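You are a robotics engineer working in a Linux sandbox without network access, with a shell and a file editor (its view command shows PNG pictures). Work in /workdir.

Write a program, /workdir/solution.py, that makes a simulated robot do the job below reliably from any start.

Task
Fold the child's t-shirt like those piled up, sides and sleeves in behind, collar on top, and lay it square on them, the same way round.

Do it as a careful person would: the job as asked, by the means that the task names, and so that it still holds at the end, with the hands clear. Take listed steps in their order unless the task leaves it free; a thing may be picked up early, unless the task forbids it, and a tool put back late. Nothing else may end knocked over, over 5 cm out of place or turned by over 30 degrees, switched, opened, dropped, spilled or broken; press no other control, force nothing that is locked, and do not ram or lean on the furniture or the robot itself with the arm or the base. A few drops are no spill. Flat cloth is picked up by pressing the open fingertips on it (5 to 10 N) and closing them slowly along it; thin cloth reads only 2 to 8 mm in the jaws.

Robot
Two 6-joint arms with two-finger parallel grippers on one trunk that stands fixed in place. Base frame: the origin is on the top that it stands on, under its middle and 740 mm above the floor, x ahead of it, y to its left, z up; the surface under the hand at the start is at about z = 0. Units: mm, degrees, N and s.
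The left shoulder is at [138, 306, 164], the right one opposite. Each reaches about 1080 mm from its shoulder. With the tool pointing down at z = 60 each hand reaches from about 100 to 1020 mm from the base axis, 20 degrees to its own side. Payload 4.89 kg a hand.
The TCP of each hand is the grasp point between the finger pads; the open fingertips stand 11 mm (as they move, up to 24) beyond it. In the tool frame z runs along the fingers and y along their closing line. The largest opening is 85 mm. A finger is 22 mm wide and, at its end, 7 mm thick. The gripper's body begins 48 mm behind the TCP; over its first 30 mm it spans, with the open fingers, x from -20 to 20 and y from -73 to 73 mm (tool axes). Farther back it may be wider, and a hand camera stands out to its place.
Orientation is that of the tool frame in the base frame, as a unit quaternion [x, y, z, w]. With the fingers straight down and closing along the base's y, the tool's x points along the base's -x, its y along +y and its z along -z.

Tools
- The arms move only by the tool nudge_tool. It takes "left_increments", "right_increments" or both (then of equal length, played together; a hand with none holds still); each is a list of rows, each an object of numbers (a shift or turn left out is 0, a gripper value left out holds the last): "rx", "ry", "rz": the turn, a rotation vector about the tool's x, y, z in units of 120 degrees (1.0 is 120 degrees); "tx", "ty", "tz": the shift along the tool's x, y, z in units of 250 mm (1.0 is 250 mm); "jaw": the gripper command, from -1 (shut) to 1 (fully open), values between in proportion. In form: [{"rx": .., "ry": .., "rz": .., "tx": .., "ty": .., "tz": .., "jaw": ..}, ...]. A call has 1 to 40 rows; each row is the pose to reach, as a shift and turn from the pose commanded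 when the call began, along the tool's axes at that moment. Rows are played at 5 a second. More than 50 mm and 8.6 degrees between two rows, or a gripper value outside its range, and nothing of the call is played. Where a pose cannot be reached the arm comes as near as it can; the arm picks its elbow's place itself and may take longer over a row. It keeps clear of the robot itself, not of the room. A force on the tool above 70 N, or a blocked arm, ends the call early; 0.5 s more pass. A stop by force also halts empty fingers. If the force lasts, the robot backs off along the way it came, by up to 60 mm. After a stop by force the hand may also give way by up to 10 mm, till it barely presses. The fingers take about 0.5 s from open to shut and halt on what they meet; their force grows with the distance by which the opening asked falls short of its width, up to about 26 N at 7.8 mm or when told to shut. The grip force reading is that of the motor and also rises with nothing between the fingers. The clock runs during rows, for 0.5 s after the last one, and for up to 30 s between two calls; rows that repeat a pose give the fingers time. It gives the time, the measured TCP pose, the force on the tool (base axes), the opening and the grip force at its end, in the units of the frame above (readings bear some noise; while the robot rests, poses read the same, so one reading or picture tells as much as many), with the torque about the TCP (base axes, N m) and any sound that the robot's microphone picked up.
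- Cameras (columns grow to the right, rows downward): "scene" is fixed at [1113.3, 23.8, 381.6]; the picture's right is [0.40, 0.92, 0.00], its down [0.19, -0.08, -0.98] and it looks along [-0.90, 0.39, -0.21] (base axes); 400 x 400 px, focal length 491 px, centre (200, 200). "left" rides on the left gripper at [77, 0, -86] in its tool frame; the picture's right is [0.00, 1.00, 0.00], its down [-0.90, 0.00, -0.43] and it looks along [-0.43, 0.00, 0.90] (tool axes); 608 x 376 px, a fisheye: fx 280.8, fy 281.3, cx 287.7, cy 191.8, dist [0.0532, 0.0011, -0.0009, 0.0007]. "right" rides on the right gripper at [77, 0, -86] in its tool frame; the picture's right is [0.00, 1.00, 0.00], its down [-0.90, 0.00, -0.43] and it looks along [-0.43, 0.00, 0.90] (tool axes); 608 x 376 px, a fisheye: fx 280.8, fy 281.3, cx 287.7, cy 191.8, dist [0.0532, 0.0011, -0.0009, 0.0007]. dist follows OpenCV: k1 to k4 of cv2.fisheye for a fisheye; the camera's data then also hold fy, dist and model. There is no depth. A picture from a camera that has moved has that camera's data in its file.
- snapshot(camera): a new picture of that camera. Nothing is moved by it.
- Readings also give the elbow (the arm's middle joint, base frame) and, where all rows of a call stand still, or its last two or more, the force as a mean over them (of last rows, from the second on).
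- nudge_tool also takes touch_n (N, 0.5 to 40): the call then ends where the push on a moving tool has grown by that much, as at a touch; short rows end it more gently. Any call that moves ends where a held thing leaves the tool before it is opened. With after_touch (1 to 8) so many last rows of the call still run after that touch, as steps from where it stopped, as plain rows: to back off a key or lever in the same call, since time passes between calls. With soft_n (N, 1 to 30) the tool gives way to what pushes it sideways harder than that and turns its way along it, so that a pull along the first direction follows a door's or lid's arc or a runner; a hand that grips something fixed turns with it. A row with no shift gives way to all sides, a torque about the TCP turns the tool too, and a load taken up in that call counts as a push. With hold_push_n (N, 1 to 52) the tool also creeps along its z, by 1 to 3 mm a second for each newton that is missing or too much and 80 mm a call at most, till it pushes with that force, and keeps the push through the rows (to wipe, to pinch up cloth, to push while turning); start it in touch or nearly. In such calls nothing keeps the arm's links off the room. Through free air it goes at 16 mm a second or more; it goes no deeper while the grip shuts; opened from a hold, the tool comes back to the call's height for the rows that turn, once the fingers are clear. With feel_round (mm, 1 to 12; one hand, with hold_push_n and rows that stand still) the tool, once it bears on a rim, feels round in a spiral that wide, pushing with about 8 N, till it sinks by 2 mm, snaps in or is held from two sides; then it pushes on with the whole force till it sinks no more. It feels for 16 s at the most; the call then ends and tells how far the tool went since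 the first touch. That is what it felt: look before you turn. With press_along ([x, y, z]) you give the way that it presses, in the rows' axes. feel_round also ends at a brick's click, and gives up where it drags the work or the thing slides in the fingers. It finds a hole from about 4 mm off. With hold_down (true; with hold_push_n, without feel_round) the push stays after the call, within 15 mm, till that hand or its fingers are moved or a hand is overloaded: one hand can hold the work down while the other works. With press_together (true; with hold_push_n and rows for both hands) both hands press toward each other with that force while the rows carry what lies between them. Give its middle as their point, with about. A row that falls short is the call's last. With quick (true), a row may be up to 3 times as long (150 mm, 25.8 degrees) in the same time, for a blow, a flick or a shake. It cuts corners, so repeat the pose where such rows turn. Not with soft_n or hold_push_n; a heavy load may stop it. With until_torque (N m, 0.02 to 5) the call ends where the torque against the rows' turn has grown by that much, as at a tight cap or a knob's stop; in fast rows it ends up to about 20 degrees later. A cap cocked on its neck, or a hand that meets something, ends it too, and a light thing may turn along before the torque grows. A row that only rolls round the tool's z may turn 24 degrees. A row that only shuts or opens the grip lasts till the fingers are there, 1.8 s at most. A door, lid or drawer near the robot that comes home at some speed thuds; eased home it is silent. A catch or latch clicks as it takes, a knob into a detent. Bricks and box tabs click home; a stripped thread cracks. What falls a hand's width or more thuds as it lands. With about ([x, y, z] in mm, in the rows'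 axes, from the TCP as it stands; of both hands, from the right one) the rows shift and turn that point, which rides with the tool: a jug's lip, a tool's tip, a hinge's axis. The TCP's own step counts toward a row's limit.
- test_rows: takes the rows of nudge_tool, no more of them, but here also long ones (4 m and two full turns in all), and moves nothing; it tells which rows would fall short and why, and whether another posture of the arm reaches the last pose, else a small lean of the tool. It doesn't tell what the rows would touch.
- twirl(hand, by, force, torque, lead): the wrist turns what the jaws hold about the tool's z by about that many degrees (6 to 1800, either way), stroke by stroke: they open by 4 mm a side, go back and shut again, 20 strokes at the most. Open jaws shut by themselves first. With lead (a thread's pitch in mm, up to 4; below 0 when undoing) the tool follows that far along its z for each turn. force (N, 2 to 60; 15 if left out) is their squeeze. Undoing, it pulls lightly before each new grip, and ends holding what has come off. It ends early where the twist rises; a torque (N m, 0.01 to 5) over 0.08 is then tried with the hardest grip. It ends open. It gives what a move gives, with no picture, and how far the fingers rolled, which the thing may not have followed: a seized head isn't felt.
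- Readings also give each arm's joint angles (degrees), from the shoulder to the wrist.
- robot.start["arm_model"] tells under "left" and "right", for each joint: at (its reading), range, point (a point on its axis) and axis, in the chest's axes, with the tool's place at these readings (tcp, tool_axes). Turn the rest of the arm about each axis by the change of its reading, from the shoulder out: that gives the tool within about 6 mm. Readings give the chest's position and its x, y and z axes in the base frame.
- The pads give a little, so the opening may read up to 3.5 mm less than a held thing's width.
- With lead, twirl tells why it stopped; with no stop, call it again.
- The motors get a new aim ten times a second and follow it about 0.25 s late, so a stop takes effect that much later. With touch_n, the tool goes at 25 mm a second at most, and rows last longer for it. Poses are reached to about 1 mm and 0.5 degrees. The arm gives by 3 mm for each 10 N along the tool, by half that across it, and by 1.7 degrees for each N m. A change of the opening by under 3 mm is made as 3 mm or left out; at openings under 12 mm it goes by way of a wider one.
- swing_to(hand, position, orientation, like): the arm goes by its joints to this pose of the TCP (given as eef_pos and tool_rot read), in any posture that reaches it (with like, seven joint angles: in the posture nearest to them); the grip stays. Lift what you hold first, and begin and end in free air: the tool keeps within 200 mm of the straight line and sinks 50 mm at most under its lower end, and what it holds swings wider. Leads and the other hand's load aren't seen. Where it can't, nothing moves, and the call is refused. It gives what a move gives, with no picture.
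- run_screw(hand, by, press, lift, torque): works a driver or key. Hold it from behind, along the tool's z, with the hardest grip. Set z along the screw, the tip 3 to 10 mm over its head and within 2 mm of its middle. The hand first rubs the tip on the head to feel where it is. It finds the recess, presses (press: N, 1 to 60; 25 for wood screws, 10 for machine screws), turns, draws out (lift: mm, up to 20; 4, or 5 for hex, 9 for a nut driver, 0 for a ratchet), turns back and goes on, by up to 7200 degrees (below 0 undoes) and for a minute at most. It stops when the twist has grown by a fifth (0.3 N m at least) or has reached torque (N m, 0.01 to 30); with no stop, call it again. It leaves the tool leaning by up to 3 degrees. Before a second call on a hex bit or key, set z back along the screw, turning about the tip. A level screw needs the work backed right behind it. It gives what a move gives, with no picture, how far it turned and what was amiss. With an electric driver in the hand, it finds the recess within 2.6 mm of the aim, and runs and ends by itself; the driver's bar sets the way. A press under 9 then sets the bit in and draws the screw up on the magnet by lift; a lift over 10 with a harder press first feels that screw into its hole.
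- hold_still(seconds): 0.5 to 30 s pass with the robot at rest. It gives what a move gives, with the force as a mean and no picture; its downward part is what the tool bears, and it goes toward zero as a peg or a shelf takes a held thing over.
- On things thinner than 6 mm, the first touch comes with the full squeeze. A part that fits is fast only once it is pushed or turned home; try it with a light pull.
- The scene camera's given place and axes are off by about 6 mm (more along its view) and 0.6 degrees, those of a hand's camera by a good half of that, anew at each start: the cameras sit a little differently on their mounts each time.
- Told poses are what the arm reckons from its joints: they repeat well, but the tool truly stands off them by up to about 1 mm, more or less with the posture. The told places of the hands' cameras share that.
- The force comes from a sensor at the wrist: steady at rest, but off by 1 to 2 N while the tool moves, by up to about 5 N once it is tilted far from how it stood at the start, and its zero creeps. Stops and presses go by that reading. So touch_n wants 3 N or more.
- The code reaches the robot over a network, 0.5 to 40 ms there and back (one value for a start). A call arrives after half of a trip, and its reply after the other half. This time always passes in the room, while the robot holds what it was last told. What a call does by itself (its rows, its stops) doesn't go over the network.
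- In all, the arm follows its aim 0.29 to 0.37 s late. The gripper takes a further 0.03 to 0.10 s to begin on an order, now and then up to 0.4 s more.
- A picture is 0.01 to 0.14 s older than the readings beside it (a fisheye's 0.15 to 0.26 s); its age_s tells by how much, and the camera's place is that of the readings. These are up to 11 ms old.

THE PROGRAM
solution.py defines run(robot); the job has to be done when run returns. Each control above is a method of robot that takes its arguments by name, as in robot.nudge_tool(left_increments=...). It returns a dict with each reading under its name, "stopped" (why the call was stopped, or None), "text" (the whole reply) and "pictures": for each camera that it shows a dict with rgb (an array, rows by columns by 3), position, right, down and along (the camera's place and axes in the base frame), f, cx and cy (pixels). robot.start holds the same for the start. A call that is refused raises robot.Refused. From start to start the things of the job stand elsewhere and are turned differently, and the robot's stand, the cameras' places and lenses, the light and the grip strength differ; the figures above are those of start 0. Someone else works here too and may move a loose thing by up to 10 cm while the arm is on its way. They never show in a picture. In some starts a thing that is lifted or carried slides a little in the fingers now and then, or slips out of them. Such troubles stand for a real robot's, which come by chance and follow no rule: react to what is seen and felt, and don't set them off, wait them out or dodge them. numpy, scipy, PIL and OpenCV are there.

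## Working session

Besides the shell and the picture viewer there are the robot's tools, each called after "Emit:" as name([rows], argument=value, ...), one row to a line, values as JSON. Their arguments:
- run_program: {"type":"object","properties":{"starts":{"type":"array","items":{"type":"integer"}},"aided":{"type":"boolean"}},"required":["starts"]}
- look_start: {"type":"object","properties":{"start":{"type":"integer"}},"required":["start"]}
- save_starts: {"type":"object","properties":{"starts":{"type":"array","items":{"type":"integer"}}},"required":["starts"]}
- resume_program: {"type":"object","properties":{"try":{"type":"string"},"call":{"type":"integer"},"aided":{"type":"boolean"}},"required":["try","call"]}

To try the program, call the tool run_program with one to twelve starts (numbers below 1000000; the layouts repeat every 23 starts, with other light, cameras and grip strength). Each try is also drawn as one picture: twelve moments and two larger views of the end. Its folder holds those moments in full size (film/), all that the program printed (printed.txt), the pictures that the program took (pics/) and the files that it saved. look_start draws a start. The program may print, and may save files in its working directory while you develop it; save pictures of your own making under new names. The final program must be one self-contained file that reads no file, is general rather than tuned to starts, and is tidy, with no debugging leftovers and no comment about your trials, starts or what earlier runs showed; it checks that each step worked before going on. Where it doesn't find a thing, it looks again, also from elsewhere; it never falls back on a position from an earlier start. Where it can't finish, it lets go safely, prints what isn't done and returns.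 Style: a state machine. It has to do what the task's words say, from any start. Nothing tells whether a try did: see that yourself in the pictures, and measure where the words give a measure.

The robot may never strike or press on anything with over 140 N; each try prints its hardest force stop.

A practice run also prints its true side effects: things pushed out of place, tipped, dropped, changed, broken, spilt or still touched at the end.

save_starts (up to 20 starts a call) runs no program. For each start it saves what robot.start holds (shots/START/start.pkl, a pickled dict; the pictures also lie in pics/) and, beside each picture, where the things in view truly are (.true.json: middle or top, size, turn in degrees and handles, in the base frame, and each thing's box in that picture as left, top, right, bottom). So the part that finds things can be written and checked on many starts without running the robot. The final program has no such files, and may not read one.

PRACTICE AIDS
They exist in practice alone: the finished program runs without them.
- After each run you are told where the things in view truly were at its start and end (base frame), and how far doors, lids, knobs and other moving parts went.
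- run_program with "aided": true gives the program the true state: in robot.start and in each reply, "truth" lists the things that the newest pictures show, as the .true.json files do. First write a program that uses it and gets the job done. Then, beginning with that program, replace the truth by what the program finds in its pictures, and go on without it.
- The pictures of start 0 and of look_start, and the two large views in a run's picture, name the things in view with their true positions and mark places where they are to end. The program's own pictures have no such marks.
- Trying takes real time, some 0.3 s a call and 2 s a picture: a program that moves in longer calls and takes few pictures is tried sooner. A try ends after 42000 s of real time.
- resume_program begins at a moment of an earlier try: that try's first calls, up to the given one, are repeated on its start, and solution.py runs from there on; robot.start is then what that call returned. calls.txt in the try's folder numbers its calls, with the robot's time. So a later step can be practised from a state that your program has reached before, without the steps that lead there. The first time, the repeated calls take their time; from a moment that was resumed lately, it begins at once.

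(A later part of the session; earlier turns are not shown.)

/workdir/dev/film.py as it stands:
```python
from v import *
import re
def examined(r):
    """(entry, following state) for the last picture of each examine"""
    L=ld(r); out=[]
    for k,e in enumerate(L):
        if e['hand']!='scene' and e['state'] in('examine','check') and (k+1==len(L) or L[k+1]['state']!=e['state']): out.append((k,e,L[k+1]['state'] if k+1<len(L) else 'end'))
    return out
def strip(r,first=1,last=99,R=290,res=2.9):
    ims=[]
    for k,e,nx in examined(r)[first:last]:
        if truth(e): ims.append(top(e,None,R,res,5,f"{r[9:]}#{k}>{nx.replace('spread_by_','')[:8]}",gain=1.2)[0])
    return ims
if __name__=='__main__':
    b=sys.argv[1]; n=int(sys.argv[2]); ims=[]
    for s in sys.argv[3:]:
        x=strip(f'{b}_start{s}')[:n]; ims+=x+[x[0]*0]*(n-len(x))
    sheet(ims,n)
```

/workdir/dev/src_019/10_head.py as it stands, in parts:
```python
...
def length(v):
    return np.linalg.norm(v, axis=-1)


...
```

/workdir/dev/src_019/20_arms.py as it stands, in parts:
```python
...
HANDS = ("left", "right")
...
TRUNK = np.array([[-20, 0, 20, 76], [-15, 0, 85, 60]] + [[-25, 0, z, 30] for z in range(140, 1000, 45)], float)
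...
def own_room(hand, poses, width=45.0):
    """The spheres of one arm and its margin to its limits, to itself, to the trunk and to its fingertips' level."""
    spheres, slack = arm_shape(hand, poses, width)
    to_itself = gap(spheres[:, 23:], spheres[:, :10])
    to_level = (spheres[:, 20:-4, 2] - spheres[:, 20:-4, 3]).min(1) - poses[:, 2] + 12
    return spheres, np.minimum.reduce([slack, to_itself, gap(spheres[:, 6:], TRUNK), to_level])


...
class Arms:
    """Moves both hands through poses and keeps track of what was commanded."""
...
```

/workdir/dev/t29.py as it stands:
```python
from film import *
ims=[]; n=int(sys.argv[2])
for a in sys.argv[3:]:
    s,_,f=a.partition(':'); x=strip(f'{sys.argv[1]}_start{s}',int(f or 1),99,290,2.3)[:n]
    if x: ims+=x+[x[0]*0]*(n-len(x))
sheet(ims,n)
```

```bash
cd /workdir/runs; for s in 264 266; do echo $s; grep -E "==|move|SETB|TEST|TEXT|stopped" 020_start$s/dev.txt | grep -v examine | cut -c1-300; done; echo 253; grep -B6 -A3 "passed its limit" 020_start253/dev.txt | head -12 | cut -c1-300; echo; grep -B6 -A1 "passed its limit" 019_start235/dev.txt | head -8 | cut -c1-300; cd ../dev;  rm -f ../view/a.png; OMP_NUM_THREADS=1 python t29.py 020 8 264:1 287:1 289:1 266:1
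```

```text
264
== survey
== draw_out
move -14  [100. 100.] -60 {'right': ([151.0, 142.0], [129.0, 0.0, -0.0], [100.0, 100.0, 10.0, 30.0, 5.0, 0.0], 40.0)}
== spread_by_ends
move -55  [ 80. -40.] -15 {'left': ([101.0, 88.0], [35.0, 6.0, 4.0], [135.0, 164.0, 8.0, -5.0, 4.0, -7.0], 40.0), 'right': ([256.0, -245.0], [10.0, 6.0, 1.0], [25.0, -244.0, 8.0, -31.0, -9.0, 26.0], 40.0)}
== spread_by_cuffs
32 TEST left hand would fall short: row 35 (row 35: the arm would meet the other arm; short by 110.0 mm and 4.0 degrees; another posture of the arm reaches the last pose) right hand would fall short: row 31, 32, 33, 34, 35, 36, 37, 38 (row 31: the arm would meet the other arm; short by 9.0 mm and 10
move -126 flip [ 140. -280.] 60 {'left': ([98.0, 117.0], [8.0, 0.0, 0.0], [14.0, -208.0, 8.0, 41.0, 21.0, 20.0], 10), 'right': ([265.0, -210.0], [40.0, 0.0, 0.0], [266.0, -352.0, 8.0, 74.0, 12.0, -20.0], 10)}
38 t=105.1 real=934 rows=4 |l [136, 138, 374] w3.6 g11 F[2.1, -0.4, -1.0] |r [505, -75, 374] w3.1 g38 F[-2.2, 0.7, -0.6] stopped in row 4 (left hand): the force on the tool changed by as much as was asked; the commanded pose now lies on the row's line, as far along as the tool got
== spread_by_cuffs
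move -95 flip [ 140. -280.] 60 {'left': ([284.0, -348.0], [-182.0, 21.0, -1.0], [-19.0, -188.0, 8.0, -2.0, 11.0, -7.0], 40.0), 'right': ([18.0, -199.0], [-77.0, -2.0, 10.0], [299.0, -372.0, 8.0, 102.0, 23.0, -25.0], 40.0)}
== spread_by_hem
move -91  [120. -60.] -45 {'left': ([317.0, -107.0], [-104.0, 4.0, 17.0], [208.0, 28.0, 8.0, -36.0, 0.0, 0.0], 40.0), 'right': ([114.0, -20.0], [21.0, 12.0, 5.0], [32.0, -148.0, 8.0, 88.0, 1.0, 10.0], 40.0)}
== tuck_side
move -19  [ 87. -44.] -44 {'left': ([62.0, -93.0], [-44.0, 11.0, -10.0], [60.0, -94.0, 9.0, -44.0, 18.0, -2.0], 40.0), 'right': ([290.0, -318.0], [136.0, 10.0, -9.0], [289.0, -320.0, 9.0, 136.0, 10.0, 1.0], 40.0)}
== tuck_side
82 TEST left hand would fall short: row 28, 29 (row 28: the arm would meet the other arm; short by 6.0 mm and 0.0 degrees; another posture of the arm reaches the last pose)
83 TEST left hand would fall short: row 28, 29, 30 (row 28: the arm would meet the other arm; short by 12.0 mm and 1.0 degrees; another posture of the arm reaches the last pose) right hand would fall short: row 40 (row 40: the arm would meet the other arm; short by 33.0 mm and 0.0 degrees; another p
84 TEST left hand would fall short: row 28, 29, 30 (row 28: the arm would meet the other arm; short by 19.0 mm and 5.0 degrees; another posture of the arm reaches the last pose)
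move -9  [ 67. -63.] -44 {'left': ([115.0, -37.0], [-44.0, 5.0, -5.0], [115.0, -35.0, 9.0, -45.0, 3.0, -1.0], 40.0), 'right': ([350.0, -254.0], [-44.0, 0.0, 0.0], [352.0, -253.0, 9.0, -44.0, 0.0, 0.0], 40.0)}
== tuck_again
SETBACK the arms have no room for the move
== recover
== draw_out
move -13  [100. 100.] -60 {'right': ([57.0, -111.0], [87.0, -0.0, -2.0], [100.0, 100.0, 10.0, 30.0, 6.0, 0.0], 40.0)}
== spread_by_ends
move -44 flip [ 80. -20.] -30 {'left': ([89.0, 114.0], [36.0, 2.0, 1.0], [180.0, 153.0, 8.0, -34.0, 1.0, -2.0], 40.0), 'right': ([291.0, -131.0], [80.0, 0.0, 0.0], [-20.0, -193.0, 8.0, 9.0, -2.0, 15.0], 40.0)}
111 t=280.7 real=3119 rows=5 |l [495, -38, 330] w4.7 g5 F[-1.2, -1.6, 0.2] |r [305, -369, 333] w3.9 g38 F[1.3, 1.7, -0.5] stopped in row 5 (left hand): the force on the tool changed by as much as was asked; the commanded pose now lies on the row's line, as far along as the tool got
== spread_by_corner
== spread_by_cuffs
move -88 flip [ 140. -280.] 60 {'left': ([244.0, -13.0], [-97.0, 0.0, 0.0], [-18.0, -189.0, 8.0, 19.0, 10.0, -9.0], 40.0), 'right': ([-2.0, -181.0], [-54.0, -5.0, 7.0], [298.0, -371.0, 8.0, 61.0, 20.0, -28.0], 40.0)}
130 t=317.4 real=3629 rows=5 |l [206, 161, 375] w2.9 g38 F[3.4, -1.0, -0.2] |r [491, -10, 376] w3.1 g38 F[-2.2, 1.1, 0.0] stopped in row 5 (right hand): the force on the tool changed by as much as was asked; the commanded pose now lies on the row's line, as far along as the tool go
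TEXT clock: 321.6 left_eef_pos: [27.9, -159.4, 67.6] left_tool_rot: [-0.163, 0.979, 0.073, -0.099] left_contact_force: [1.5, -0.1, -0.3] left_moment: [-0.12, 0.06, 0.03] left_width: 2.9 left_grip_force: 37.9 left_joint angles: [75.3, 24.5, 0.0, 101.7, 116.7, 79.5, 93.4] left_elbow: [98.0, 247.1, 551
SETBACK the left hand fell short
SETBACK the left hand fell short
== recover
TEXT clock: 323.1 left_eef_pos: [27.4, -159.3, 84.9] left_tool_rot: [-0.163, 0.979, 0.073, -0.098] left_contact_force: [0.1, 0.2, 0.0] left_moment: [0.02, 0.05, 0.0] left_width: 45.5 left_grip_force: 0.1 left_joint angles: [75.4, 23.2, 0.0, 100.7, 114.4, 79.6, 93.5] left_elbow: [96.2, 256.1, 555.0] 
== draw_out
move -23  [ 300. -260.] 120 {'left': ([150.0, -11.0], [6.0, 1.0, 0.0], [300.0, -260.0, 10.0, -150.0, 4.0, 3.0], 40.0)}
266
== survey
== draw_out
move 2  [120.  80.] -60 {'right': ([183.0, 105.0], [136.0, 0.0, 0.0], [120.0, 80.0, 10.0, 30.0, 1.0, 1.0], 40.0)}
== spread_by_ends
move -37  [ 100. -120.] -15 {'left': ([132.0, 70.0], [33.0, 1.0, 1.0], [138.0, 20.0, 8.0, -6.0, 2.0, 1.0], 10), 'right': ([273.0, -257.0], [7.0, 5.0, 1.0], [62.0, -260.0, 8.0, -30.0, 8.0, 31.0], 10)}
== spread_by_cuffs
move -88  [ 160. -280.] 75 {'left': ([149.0, 10.0], [14.0, 2.0, 0.0], [300.0, -318.0, 8.0, -123.0, 10.0, 8.0], 10), 'right': ([328.0, -284.0], [38.0, 0.0, 0.0], [20.0, -242.0, 8.0, -98.0, 11.0, 14.0], 10)}
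31 t=104.7 real=924 rows=6 |l [449, 15, 373] w3.2 g41 F[-2.7, 0.9, -0.5] |r [67, 118, 372] w2.4 g42 F[2.6, -0.9, 0.8] stopped in row 6 (left hand): the force on the tool changed by as much as was asked; the commanded pose now lies on the row's line, as far along as the tool got
== spread_by_hem
36 TEST right hand would fall short: row 37, 38, 39, 40 (row 37: the arm would meet the robot's body; short by 129.0 mm and 0.0 degrees; another posture of the arm reaches the last pose)
move -88  [120. -60.] -45 {'left': ([352.0, -75.0], [81.0, 0.0, 1.0], [207.0, 27.0, 8.0, 127.0, 14.0, 12.0], 40.0), 'right': ([148.0, -2.0], [26.0, 1.0, 1.0], [33.0, -147.0, 8.0, 90.0, 1.0, 9.0], 40.0)}
== tuck_side
move -14  [ 95. -50.] -44 {'left': ([71.0, -98.0], [-44.0, 9.0, -9.0], [68.0, -99.0, 9.0, -44.0, 15.0, 0.0], 40.0), 'right': ([298.0, -323.0], [-44.0, 9.0, -8.0], [297.0, -325.0, 9.0, -44.0, 9.0, 1.0], 40.0)}
== tuck_side
move -4  [ 64. -71.] -40 {'left': ([362.0, -238.0], [-40.0, -0.0, 0.0], [364.0, -237.0, 9.0, -40.0, 0.0, 0.0], 40.0), 'right': ([107.0, -45.0], [140.0, 0.0, 0.0], [107.0, -43.0, 9.0, 140.0, 0.0, 0.0], 40.0)}
== fold_in_half
move -52  [ 140. -120.] -30 {'left': ([250.0, -162.0], [-130.0, 14.0, 17.0], [177.0, -89.0, 15.0, -120.0, 7.0, 11.0], 40.0), 'right': ([194.0, -230.0], [50.0, 5.0, 7.0], [132.0, -168.0, 15.0, 60.0, -1.0, 2.0], 40.0)}
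== stack
move -63  [486.  -9.] 137 {'left': ([184.0, -64.0], [-121.0, 12.0, 20.0], [419.0, -38.0, 56.0, 47.0, -27.0, -23.0], 40.0), 'right': ([116.0, -177.0], [-121.0, 2.0, 4.0], [510.0, 59.0, 56.0, 47.0, 7.0, -5.0], 40.0)}
TEXT clock: 284.9 left_eef_pos: [451.6, -85.0, 121.5] left_tool_rot: [-0.384, 0.871, 0.084, 0.295] left_contact_force: [1.0, -2.2, -0.6] left_moment: [0.34, 0.1, 0.2] left_width: 30.4 left_grip_force: 0.1 left_joint angles: [52.8, 30.3, 0.0, 92.1, 120.5, 125.6, 101.0] left_elbow: [183.9, 245.1, 531.
SETBACK the left hand fell short
== recover
== check
== pat_square
== check
== pat_square
== check
== pat_square
== check
253
cpu 0.6
VARIANT (32.0, None)
== spread_by_hem
move 32 flip [520. 120.] -165 {'left': ([66.0, 81.0], [-124.0, 3.0, 5.0], [488.0, 239.0, 8.0, -118.0, 0.0, 0.0], 40.0), 'right': ([101.0, -133.0], [-34.0, -5.0, 3.0], [552.0, 1.0, 8.0, -28.0, 0.0, 0.0], 40.0)}
101 t=244.3 real=2634 rows=17 |l [50, 95, 154] w45.2 g0 F[-0.9, 0.9, 0.7] |r [87, -152, 150] w45.2 g0 F[1.0, 0.5, 0.5] 
102 snap#23 left ([[79.0, -162.0, 13.0], [39.0, 97.0, 19.0], [301.0, 248.0, 9.0], [386.0, -154.0, 4.0]], [424.0, 47.0, 2.0], 0.94, 31.0)
103 t=247.4 real=2682 rows=14 |l [69, 82, 27] w2.8 g44 F[0.1, 0.3, 3.4] |r [100, -132, 27] w2.4 g44 F[0.5, 0.3, 2.7] stopped in row 13 (right hand): the force on the tool passed its limit at 81 N (the readings are from after the stop); the commanded pose is now the measured on
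SETBACK stopped in row 13 (right hand): the force on the tool passed its limit at 81 N (the readings are from after the stop); the commanded pose is now the measured one
== recover
104 t=249.0 real=2707 rows=5 |l [69, 82, 76] w45.6 g0 F[-0.6, 0.7, -0.7] |r [101, -132, 76] w44.8 g0 F[0.4, 0.7, 0.2] 
cpu 0.0

Sheet {'frame': ([183.0, -163.0], 29.3), 'kite': [-11.0, -4.0], 'lack': 5.0, 'hem': [141.0, 134.0], 'excess': [15.0, 50.0], 'loose': [1], 'stray': 15.0} True
cpu 0.2
== tuck_again
move -3  [ 183. -163.] 29 {'left': ([499.0, -40.0], [29.0, 0.0, 0.0], [501.0, -41.0, 9.0, 29.0, 0.0, 0.0], 40.0), 'right': ([225.0, -207.0], [29.0, 3.0, 2.0], [226.0, -209.0, 9.0, 29.0, 3.0, 2.0], 40.0)}
75 t=177.4 real=2540 rows=14 |l [512, -58, 154] w44.8 g0 F[-0.1, 0.0, 0.1] |r [239, -224, 152] w45.2 g0 F[0.0, 0.3, 0.7] 
76 snap#17 left ([[112.0, -37.0, 14.0], [249.0, -265.0, 2.0], [411.0, 13.0, 1.0], [324.0, 121.0, 1.0]], [497.0, 28.0, 2.0], 0.77, 32.0)
77 t=180.7 real=2609 rows=14 |l [502, -39, 28] w4.4 g6 F[-0.5, 0.1, 2.2] |r [231, -204, 27] w4.8 g17 F[-1.0, 0.3, 4.9] stopped in row 14 (right hand): the force on the tool passed its limit at 86 N (the readings are from after the stop); the commanded pose is now the measured on
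SETBACK stopped in row 14 (right hand): the force on the tool passed its limit at 86 N (the readings are from after the stop); the commanded pose is now the measured one
```

View /workdir/view/a.png

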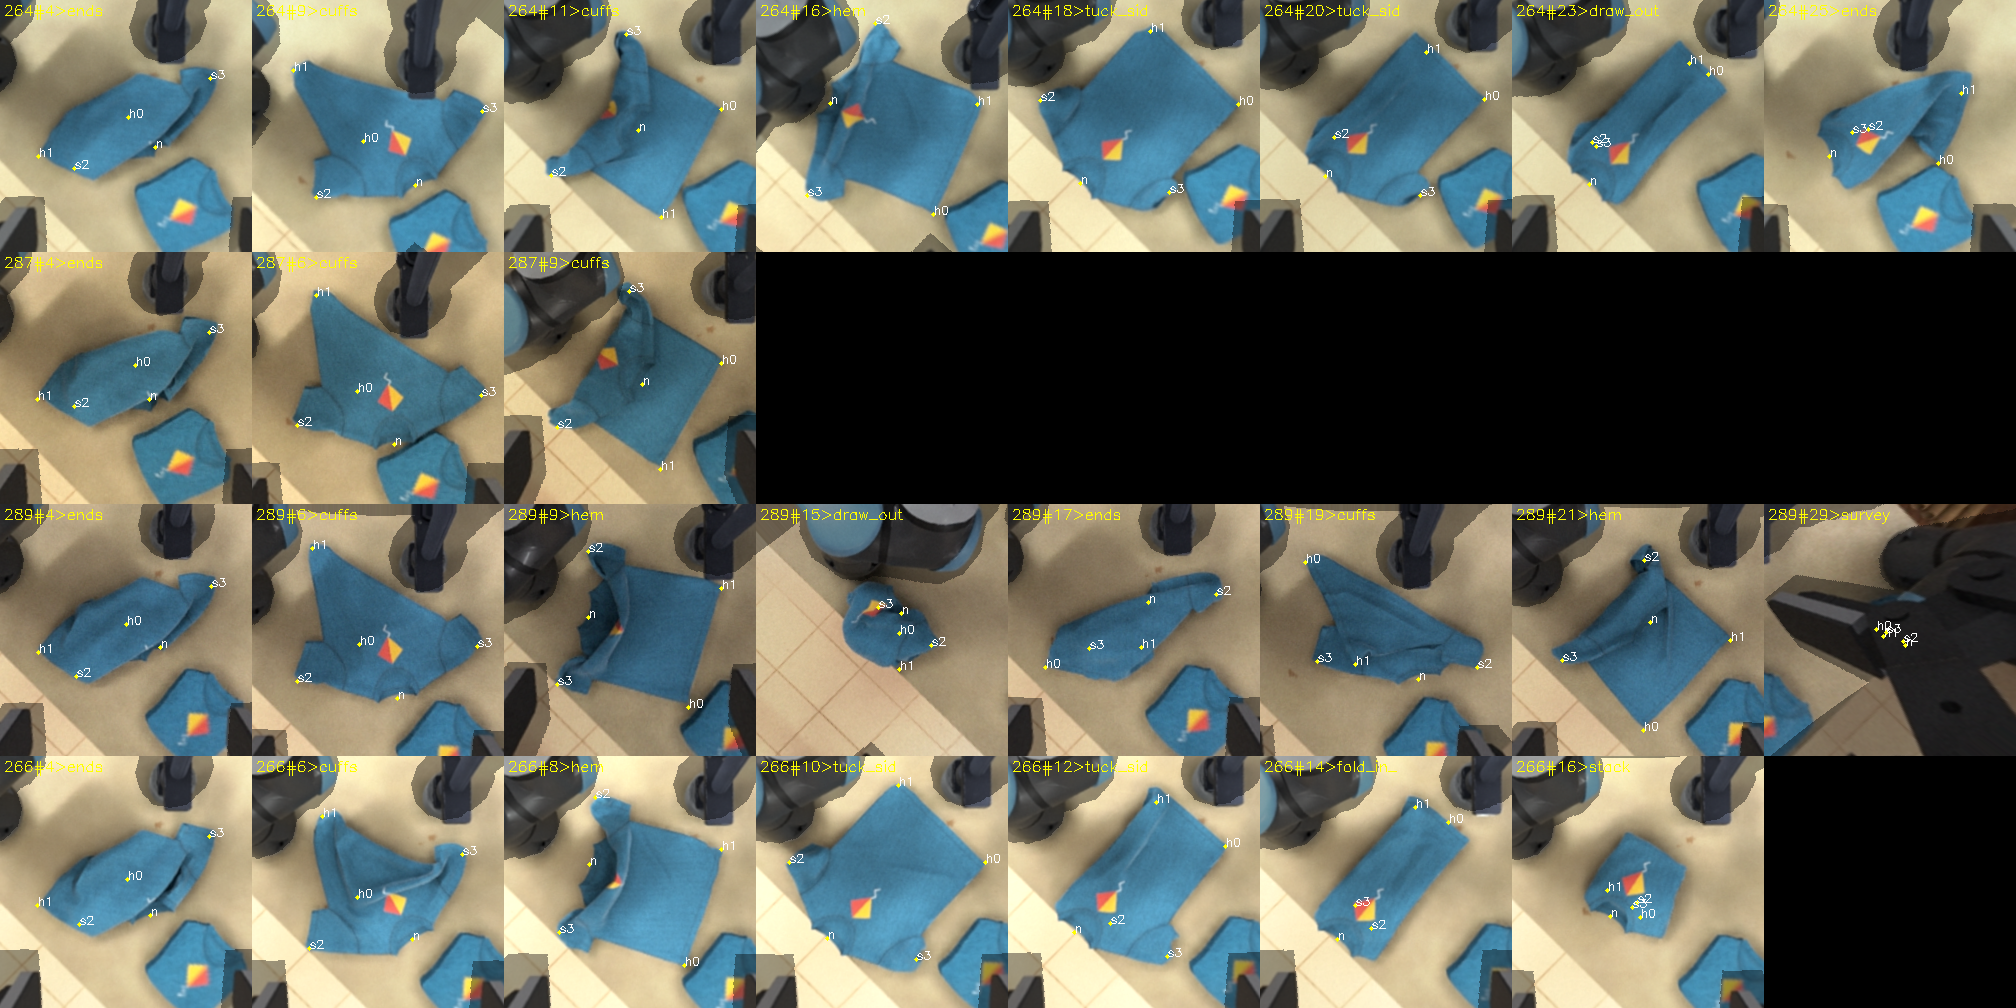

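```bash
cd /workdir/runs; head -c 600 020_start287/calls.txt; echo; sed -n 48,51p 020_start287/calls.txt | cut -c1-400; ls 020_start287 | head; cd ../dev; head -40 e3.py | cut -c1-200; python - <<'E'
import pickle,json
d=pickle.load(open('/workdir/shots/0/start.pkl','rb'))
print(json.dumps(d['arm_model'],default=lambda a:a.tolist())[:2500])
E
```

```text
1 2.5 s nudge_tool
2 2.5 s snapshot
3 2.6 s snapshot
4 8.6 s nudge_tool
5 8.6 s snapshot
6 9.3 s test_rows
7 13.5 s nudge_tool
8 13.5 s snapshot
9 17.0 s nudge_tool
10 21.7 s nudge_tool
11 25.5 s nudge_tool
12 27.8 s nudge_tool
13 32.6 s nudge_tool
14 32.6 s snapshot
15 36.4 s test_rows
16 37.5 s test_rows
17 39.5 s test_rows
18 43.0 s nudge_tool
19 43.0 s snapshot
20 46.5 s nudge_tool
21 49.9 s nudge_tool
22 51.7 s nudge_tool
23 55.3 s nudge_tool
24 57.6 s nudge_tool
25 61.5 s nudge_tool
26 61.5 s snapshot
27 77.3 s test_rows
28 81.5 s test_rows
29 84.5 s nudge_tool
30 84.5 s snapshot
31 88.0
48 136.9 s nudge_tool
49 137.9 s nudge_tool
50 139.1 s nudge_tool
51 139.8 s nudge_tool
calls.txt
dev.txt
film
film.png
log.pkl
pics
printed.txt
solution.py
def show(b):
    t = tee(b.log[-1][3])
    if t: print("   TRUE", t["own_corners"], t["neck"], t["lies_open"], t["top_z"])
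    return t

def look(b, c, h="left"):
    o = OTHER[h]; s = 1 if o == "left" else -1
    g = {}
    for k, goal in ((h, ((c[0] + 20, c[1], 450), down(0, -10))), (o, ((420, s * 480, 420), down(0, -10)))):
        p = b.cmd[k][0]
        g[k] = [(p + [0, 0, 4], None), (P3(p, max(p[2], 120)), None), goal]
    b.move(jaw=85, tag="look", **g)
    cam = b.snap(h, "look")
    return cam, show(b)

def stretch_lay(b, c, d, start_sep, max_sep, yaw, L=330, drag=100):
    d = unit(d); n = np.array([-d[1], d[0]]); n = n if n[1] > 0 else -n
    top = c - d * (L / 2 + drag); sg = {"left": 1, "right": -1}
    b.move(tag="lift", **{h: [(P3(b.cmd[h][0], 160), None), (P3(top + sg[h] * n * start_sep / 2, L + 90), down(yaw[h]))] for h in HANDS})
    b.move(tag="stretch", step=10, opts=dict(touch_n=3), **{h: (P3(top + sg[h] * n * max_sep / 2, L + 90), None) for h in HANDS})
    sep = np.linalg.norm(b.pose("left")[0] - b.pose("right")[0]); print("sep", sep)
    b.snap("scene", "hang"); show(b); b.snap("left", "hang")
    sep -= 8
    b.move(tag="lay", step=35, **{h: [(P3(top + sg[h] * n * sep / 2, L + 30), None), (P3(c + d * L / 2 + sg[h] * n * sep / 2, 32), None)] for h in HANDS})
    b.jaws(left=45, right=45)

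def run(robot):
    b = Bot(robot); n = start_no(); t = tee(robot.start["truth"])
    K = np.array(t["own_corners"])[:, :2]; c = np.array(t["centre"][:2]); neck = np.array(t["neck"][:2])
    try:
        if n in (22, 45, 19, 42):
            g = {}
            for h, k in (("left", 3), ("right", 2)):
                r = unit(K[k] - c); a = ang(r) + (90 if n in (45, 42) else 0)
                g[h] = (K[k] - r * 18, wrap(a + (60 if h == "left" else -60), 180) - (60 if h == "left" else -60))
            print(g)
            pinch(b, **g)
            b.snap("left"); b.snap("right")
            d = dirv(180 + 20) if n in (22, 45) else dirv(20)
            rot = 20 + 90 - ang(g["left"][0] - g["right"][0])
{"left": {"at": [-34.22, -18.52, 0.0, 103.08, 84.59, 90.04, -34.2], "range": [[-170.0, 170.0], [-95.0, 112.0], [0.0, 0.0], [2.0, 164.0], [-66.0, 273.0], [-170.0, 170.0], [-175.0, 175.0]], "point": [[60.0, 420.0, 0.0], [137.6, 305.9, 0.0], [137.6, 305.9, 0.0], [-47.7, 338.3, 403.0], [275.0, 557.8, 440.1], [346.4, 452.8, 440.1], [429.1, 509.1, 340.2]], "axis": [[0.0, 0.0, -1.0], [-0.5624, 0.8269, 0.0], [0.0, 0.0, 0.0], [-0.5624, 0.8269, 0.0], [0.5624, -0.8269, 0.0], [0.8269, 0.5624, 0.0004], [0.0001, -0.0008, 1.0]], "slides": [false, false, false, false, false, false, false], "tcp": [429.1, 509.2, 198.1], "tool_axes": [[-1.0, -0.0005, 0.0001], [-0.0005, 1.0, 0.0008], [-0.0001, 0.0008, -1.0]]}, "right": {"at": [39.07, 19.47, 0.0, 67.55, 87.01, 90.05, 39.13], "range": [[-170.0, 170.0], [-95.0, 112.0], [0.0, 0.0], [2.0, 164.0], [-66.0, 273.0], [-170.0, 170.0], [-175.0, 175.0]], "point": [[60.0, -420.0, 0.0], [-27.0, -312.9, 0.0], [-27.0, -312.9, 0.0], [165.5, -325.3, 400.7], [469.5, -78.5, 421.2], [389.4, 20.1, 421.2], [467.1, 83.0, 321.1]], "axis": [[0.0, 0.0, 1.0], [-0.6303, 0.7763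, 0.0], [0.0, 0.0, 0.0], [-0.6303, 0.7763, 0.0], [0.6303, -0.7763, 0.0], [-0.7763, -0.6303, 0.0001], [0.0005, -0.0007, -1.0]], "slides": [false, false, false, false, false, false, false], "tcp": [467.2, 82.9, 179.1], "tool_axes": [[-1.0, 0.001, -0.0005], [0.001, 1.0, -0.0007], [0.0005, -0.0007, -1.0]]}}
```

```bash
cd /workdir/dev; cat > t31.py <<'E'
from v import *
names=sum([[n]*c for n,c in zip('base sh upper elbow fore w1 w2 hand cam body fing tip'.split(),[3,3,5,3,6,3,3,5,2,3,2,2])],[])
def rep(lab,l,r,w=30):
    L,R=(own_room(h,np.array([p],float),w) for h,p in (('left',l),('right',r)))
    a,b=L[0][0],R[0][0]; D=length(a[:,None,:3]-b[None,:,:3])-a[:,None,3]-b[None,:,3]
    i,j=np.unravel_index(D.argmin(),D.shape)
    T=[(length(x[6:,None,:3]-TRUNK[None,:,:3])-x[6:,None,3]-TRUNK[None,:,3]) for x in(a,b)]
    print(lab,'own',L[1].round(),R[1].round(),'gap %.0f'%D.min(),names[i],names[j],'trunk',[(round(t.min()),names[6+t.min(1).argmin()]) for t in T])
def frompos(p,q):
    class R: start={}
    for h in HANDS: R.start[h+'_eef_pos']=p; R.start[h+'_tool_rot']=q
    return Arms(R).aim['left']
l=frompos([-22.7,-201.2,103.7],[0.089,0.989,0.041,-0.111]); print(l.round())
rep('287',l,[338,-375,78,98,20,-27])
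rep('287 lay',[-17,-189,8,-10,11,-7],[297,-371,8,98,20,-27])
rep('287 left',[-49,-230,58,-10,11,-7],[322,-403,58,98,20,-27])
l=frompos([59.1,-321.1,423.6],[0.94,0.335,0.037,0.062]); print(l.round())
rep('289',l,[298,-323,399,-45,0,0])
l=frompos([27.9,-159.4,67.6],[-0.163,0.979,0.073,-0.099]); print(l.round())
rep('264',l,[320,-325,45,61,20,-28])
l=frompos([451.6,-85.0,121.5],[-0.384,0.871,0.084,0.295]); print(l.round())
rep('266',l,[540,32,106,47,7,-5])
E
OMP_NUM_THREADS=1 python t31.py; cd ../runs; grep -B2 "SETBACK the left hand fell short" 020_start264/dev.txt 020_start266/dev.txt 020_start289/dev.txt 019_start218/dev.txt -h | grep -v SETB | cut -c1-420
```

```text
[ -28. -199.   80.  -10.   12.   -6.]
287 own [20.] [49.] gap -8 hand upper trunk [(20, 'w2'), (167, 'elbow')]
287 lay own [19.] [49.] gap 17 hand upper trunk [(19, 'w2'), (196, 'elbow')]
287 left own [52.] [49.] gap 20 hand upper trunk [(52, 'w2'), (184, 'elbow')]
[  62. -323.  400. -141.   -6.    5.]
289 own [33.] [70.] gap 18 hand fore trunk [(41, 'elbow'), (140, 'elbow')]
[  23. -157.   44.   19.   13.   -6.]
264 own [16.] [40.] gap -9 hand upper trunk [(16, 'w2'), (162, 'elbow')]
[462. -76. 102.  48. -27. -23.]
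266 own [50.] [67.] gap 8 fore w2 trunk [(59, 'elbow'), (144, 'elbow')]
131 t=321.6 real=3721 rows=18 |l [28, -159, 68] w2.9 g38 F[1.5, -0.1, -0.3] |r [305, -350, 47] w3.1 g38 F[-3.0, 1.9, 0.3] 
TEXT clock: 321.6 left_eef_pos: [27.9, -159.4, 67.6] left_tool_rot: [-0.163, 0.979, 0.073, -0.099] left_contact_force: [1.5, -0.1, -0.3] left_moment: [-0.12, 0.06, 0.03] left_width: 2.9 left_grip_force: 37.9 left_joint angles: [75.3, 24.5, 0.0, 101.7, 116.7, 79.5, 93.4] left_elbow: [98.0, 247.1, 551.1] left hand out of reach, approached as far as the arm can: row 17 (row 17: the arm would meet the othe
--
86 t=284.9 real=3214 rows=8 |l [452, -85, 122] w30.4 g0 F[1.0, -2.2, -0.6] |r [553, 18, 130] w29.9 g0 F[-0.6, -0.3, 0.5] 
TEXT clock: 284.9 left_eef_pos: [451.6, -85.0, 121.5] left_tool_rot: [-0.384, 0.871, 0.084, 0.295] left_contact_force: [1.0, -2.2, -0.6] left_moment: [0.34, 0.1, 0.2] left_width: 30.4 left_grip_force: 0.1 left_joint angles: [52.8, 30.3, 0.0, 92.1, 120.5, 125.6, 101.0] left_elbow: [183.9, 245.1, 531.0] left hand out of reach, approached as far as the arm can: row 8 (row 8: the arm would meet the other a
--
103 t=289.2 real=2982 rows=2 |l [214, 350, 426] w3.6 g11 F[0.9, -0.3, -0.4] |r [-10, 295, 424] w3.1 g32 F[0.6, -1.4, 0.0] 
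TEXT clock: 289.2 left_eef_pos: [214.2, 350.5, 425.8] left_tool_rot: [0.854, 0.5, 0.04, -0.137] left_contact_force: [0.9, -0.3, -0.4] left_moment: [0.01, 0.16, 0.04] left_width: 3.6 left_grip_force: 10.9 left_joint angles: [0.6, -40.6, 0.0, 103.5, 58.6, 105.8, -118.1] left_elbow: [-216.2, 416.0, 487.0] left hand out of reach, approached as far as the arm can: row 1 (row 1: the arm would meet the other 
--
52 t=140.2 real=1800 rows=17 |l [26, -124, 62] w4.0 g20 F[0.0, 0.4, 0.1] |r [274, -392, 50] w4.0 g3 F[-1.0, 1.1, -1.0] 
TEXT clock: 140.2 left_eef_pos: [26.2, -123.8, 62.2] left_tool_rot: [0.33, 0.934, 0.106, -0.083] left_contact_force: [0.0, 0.4, 0.1] left_moment: [-0.11, -0.01, -0.01] left_width: 4.0 left_grip_force: 20.3 left_joint angles: [78.5, 24.4, 0.0, 101.4, 110.4, 88.2, 39.3] left_elbow: [87.9, 247.0, 551.1] left hand out of reach, approached as far as the arm can: row 16 (row 16: the arm would meet the other 
```

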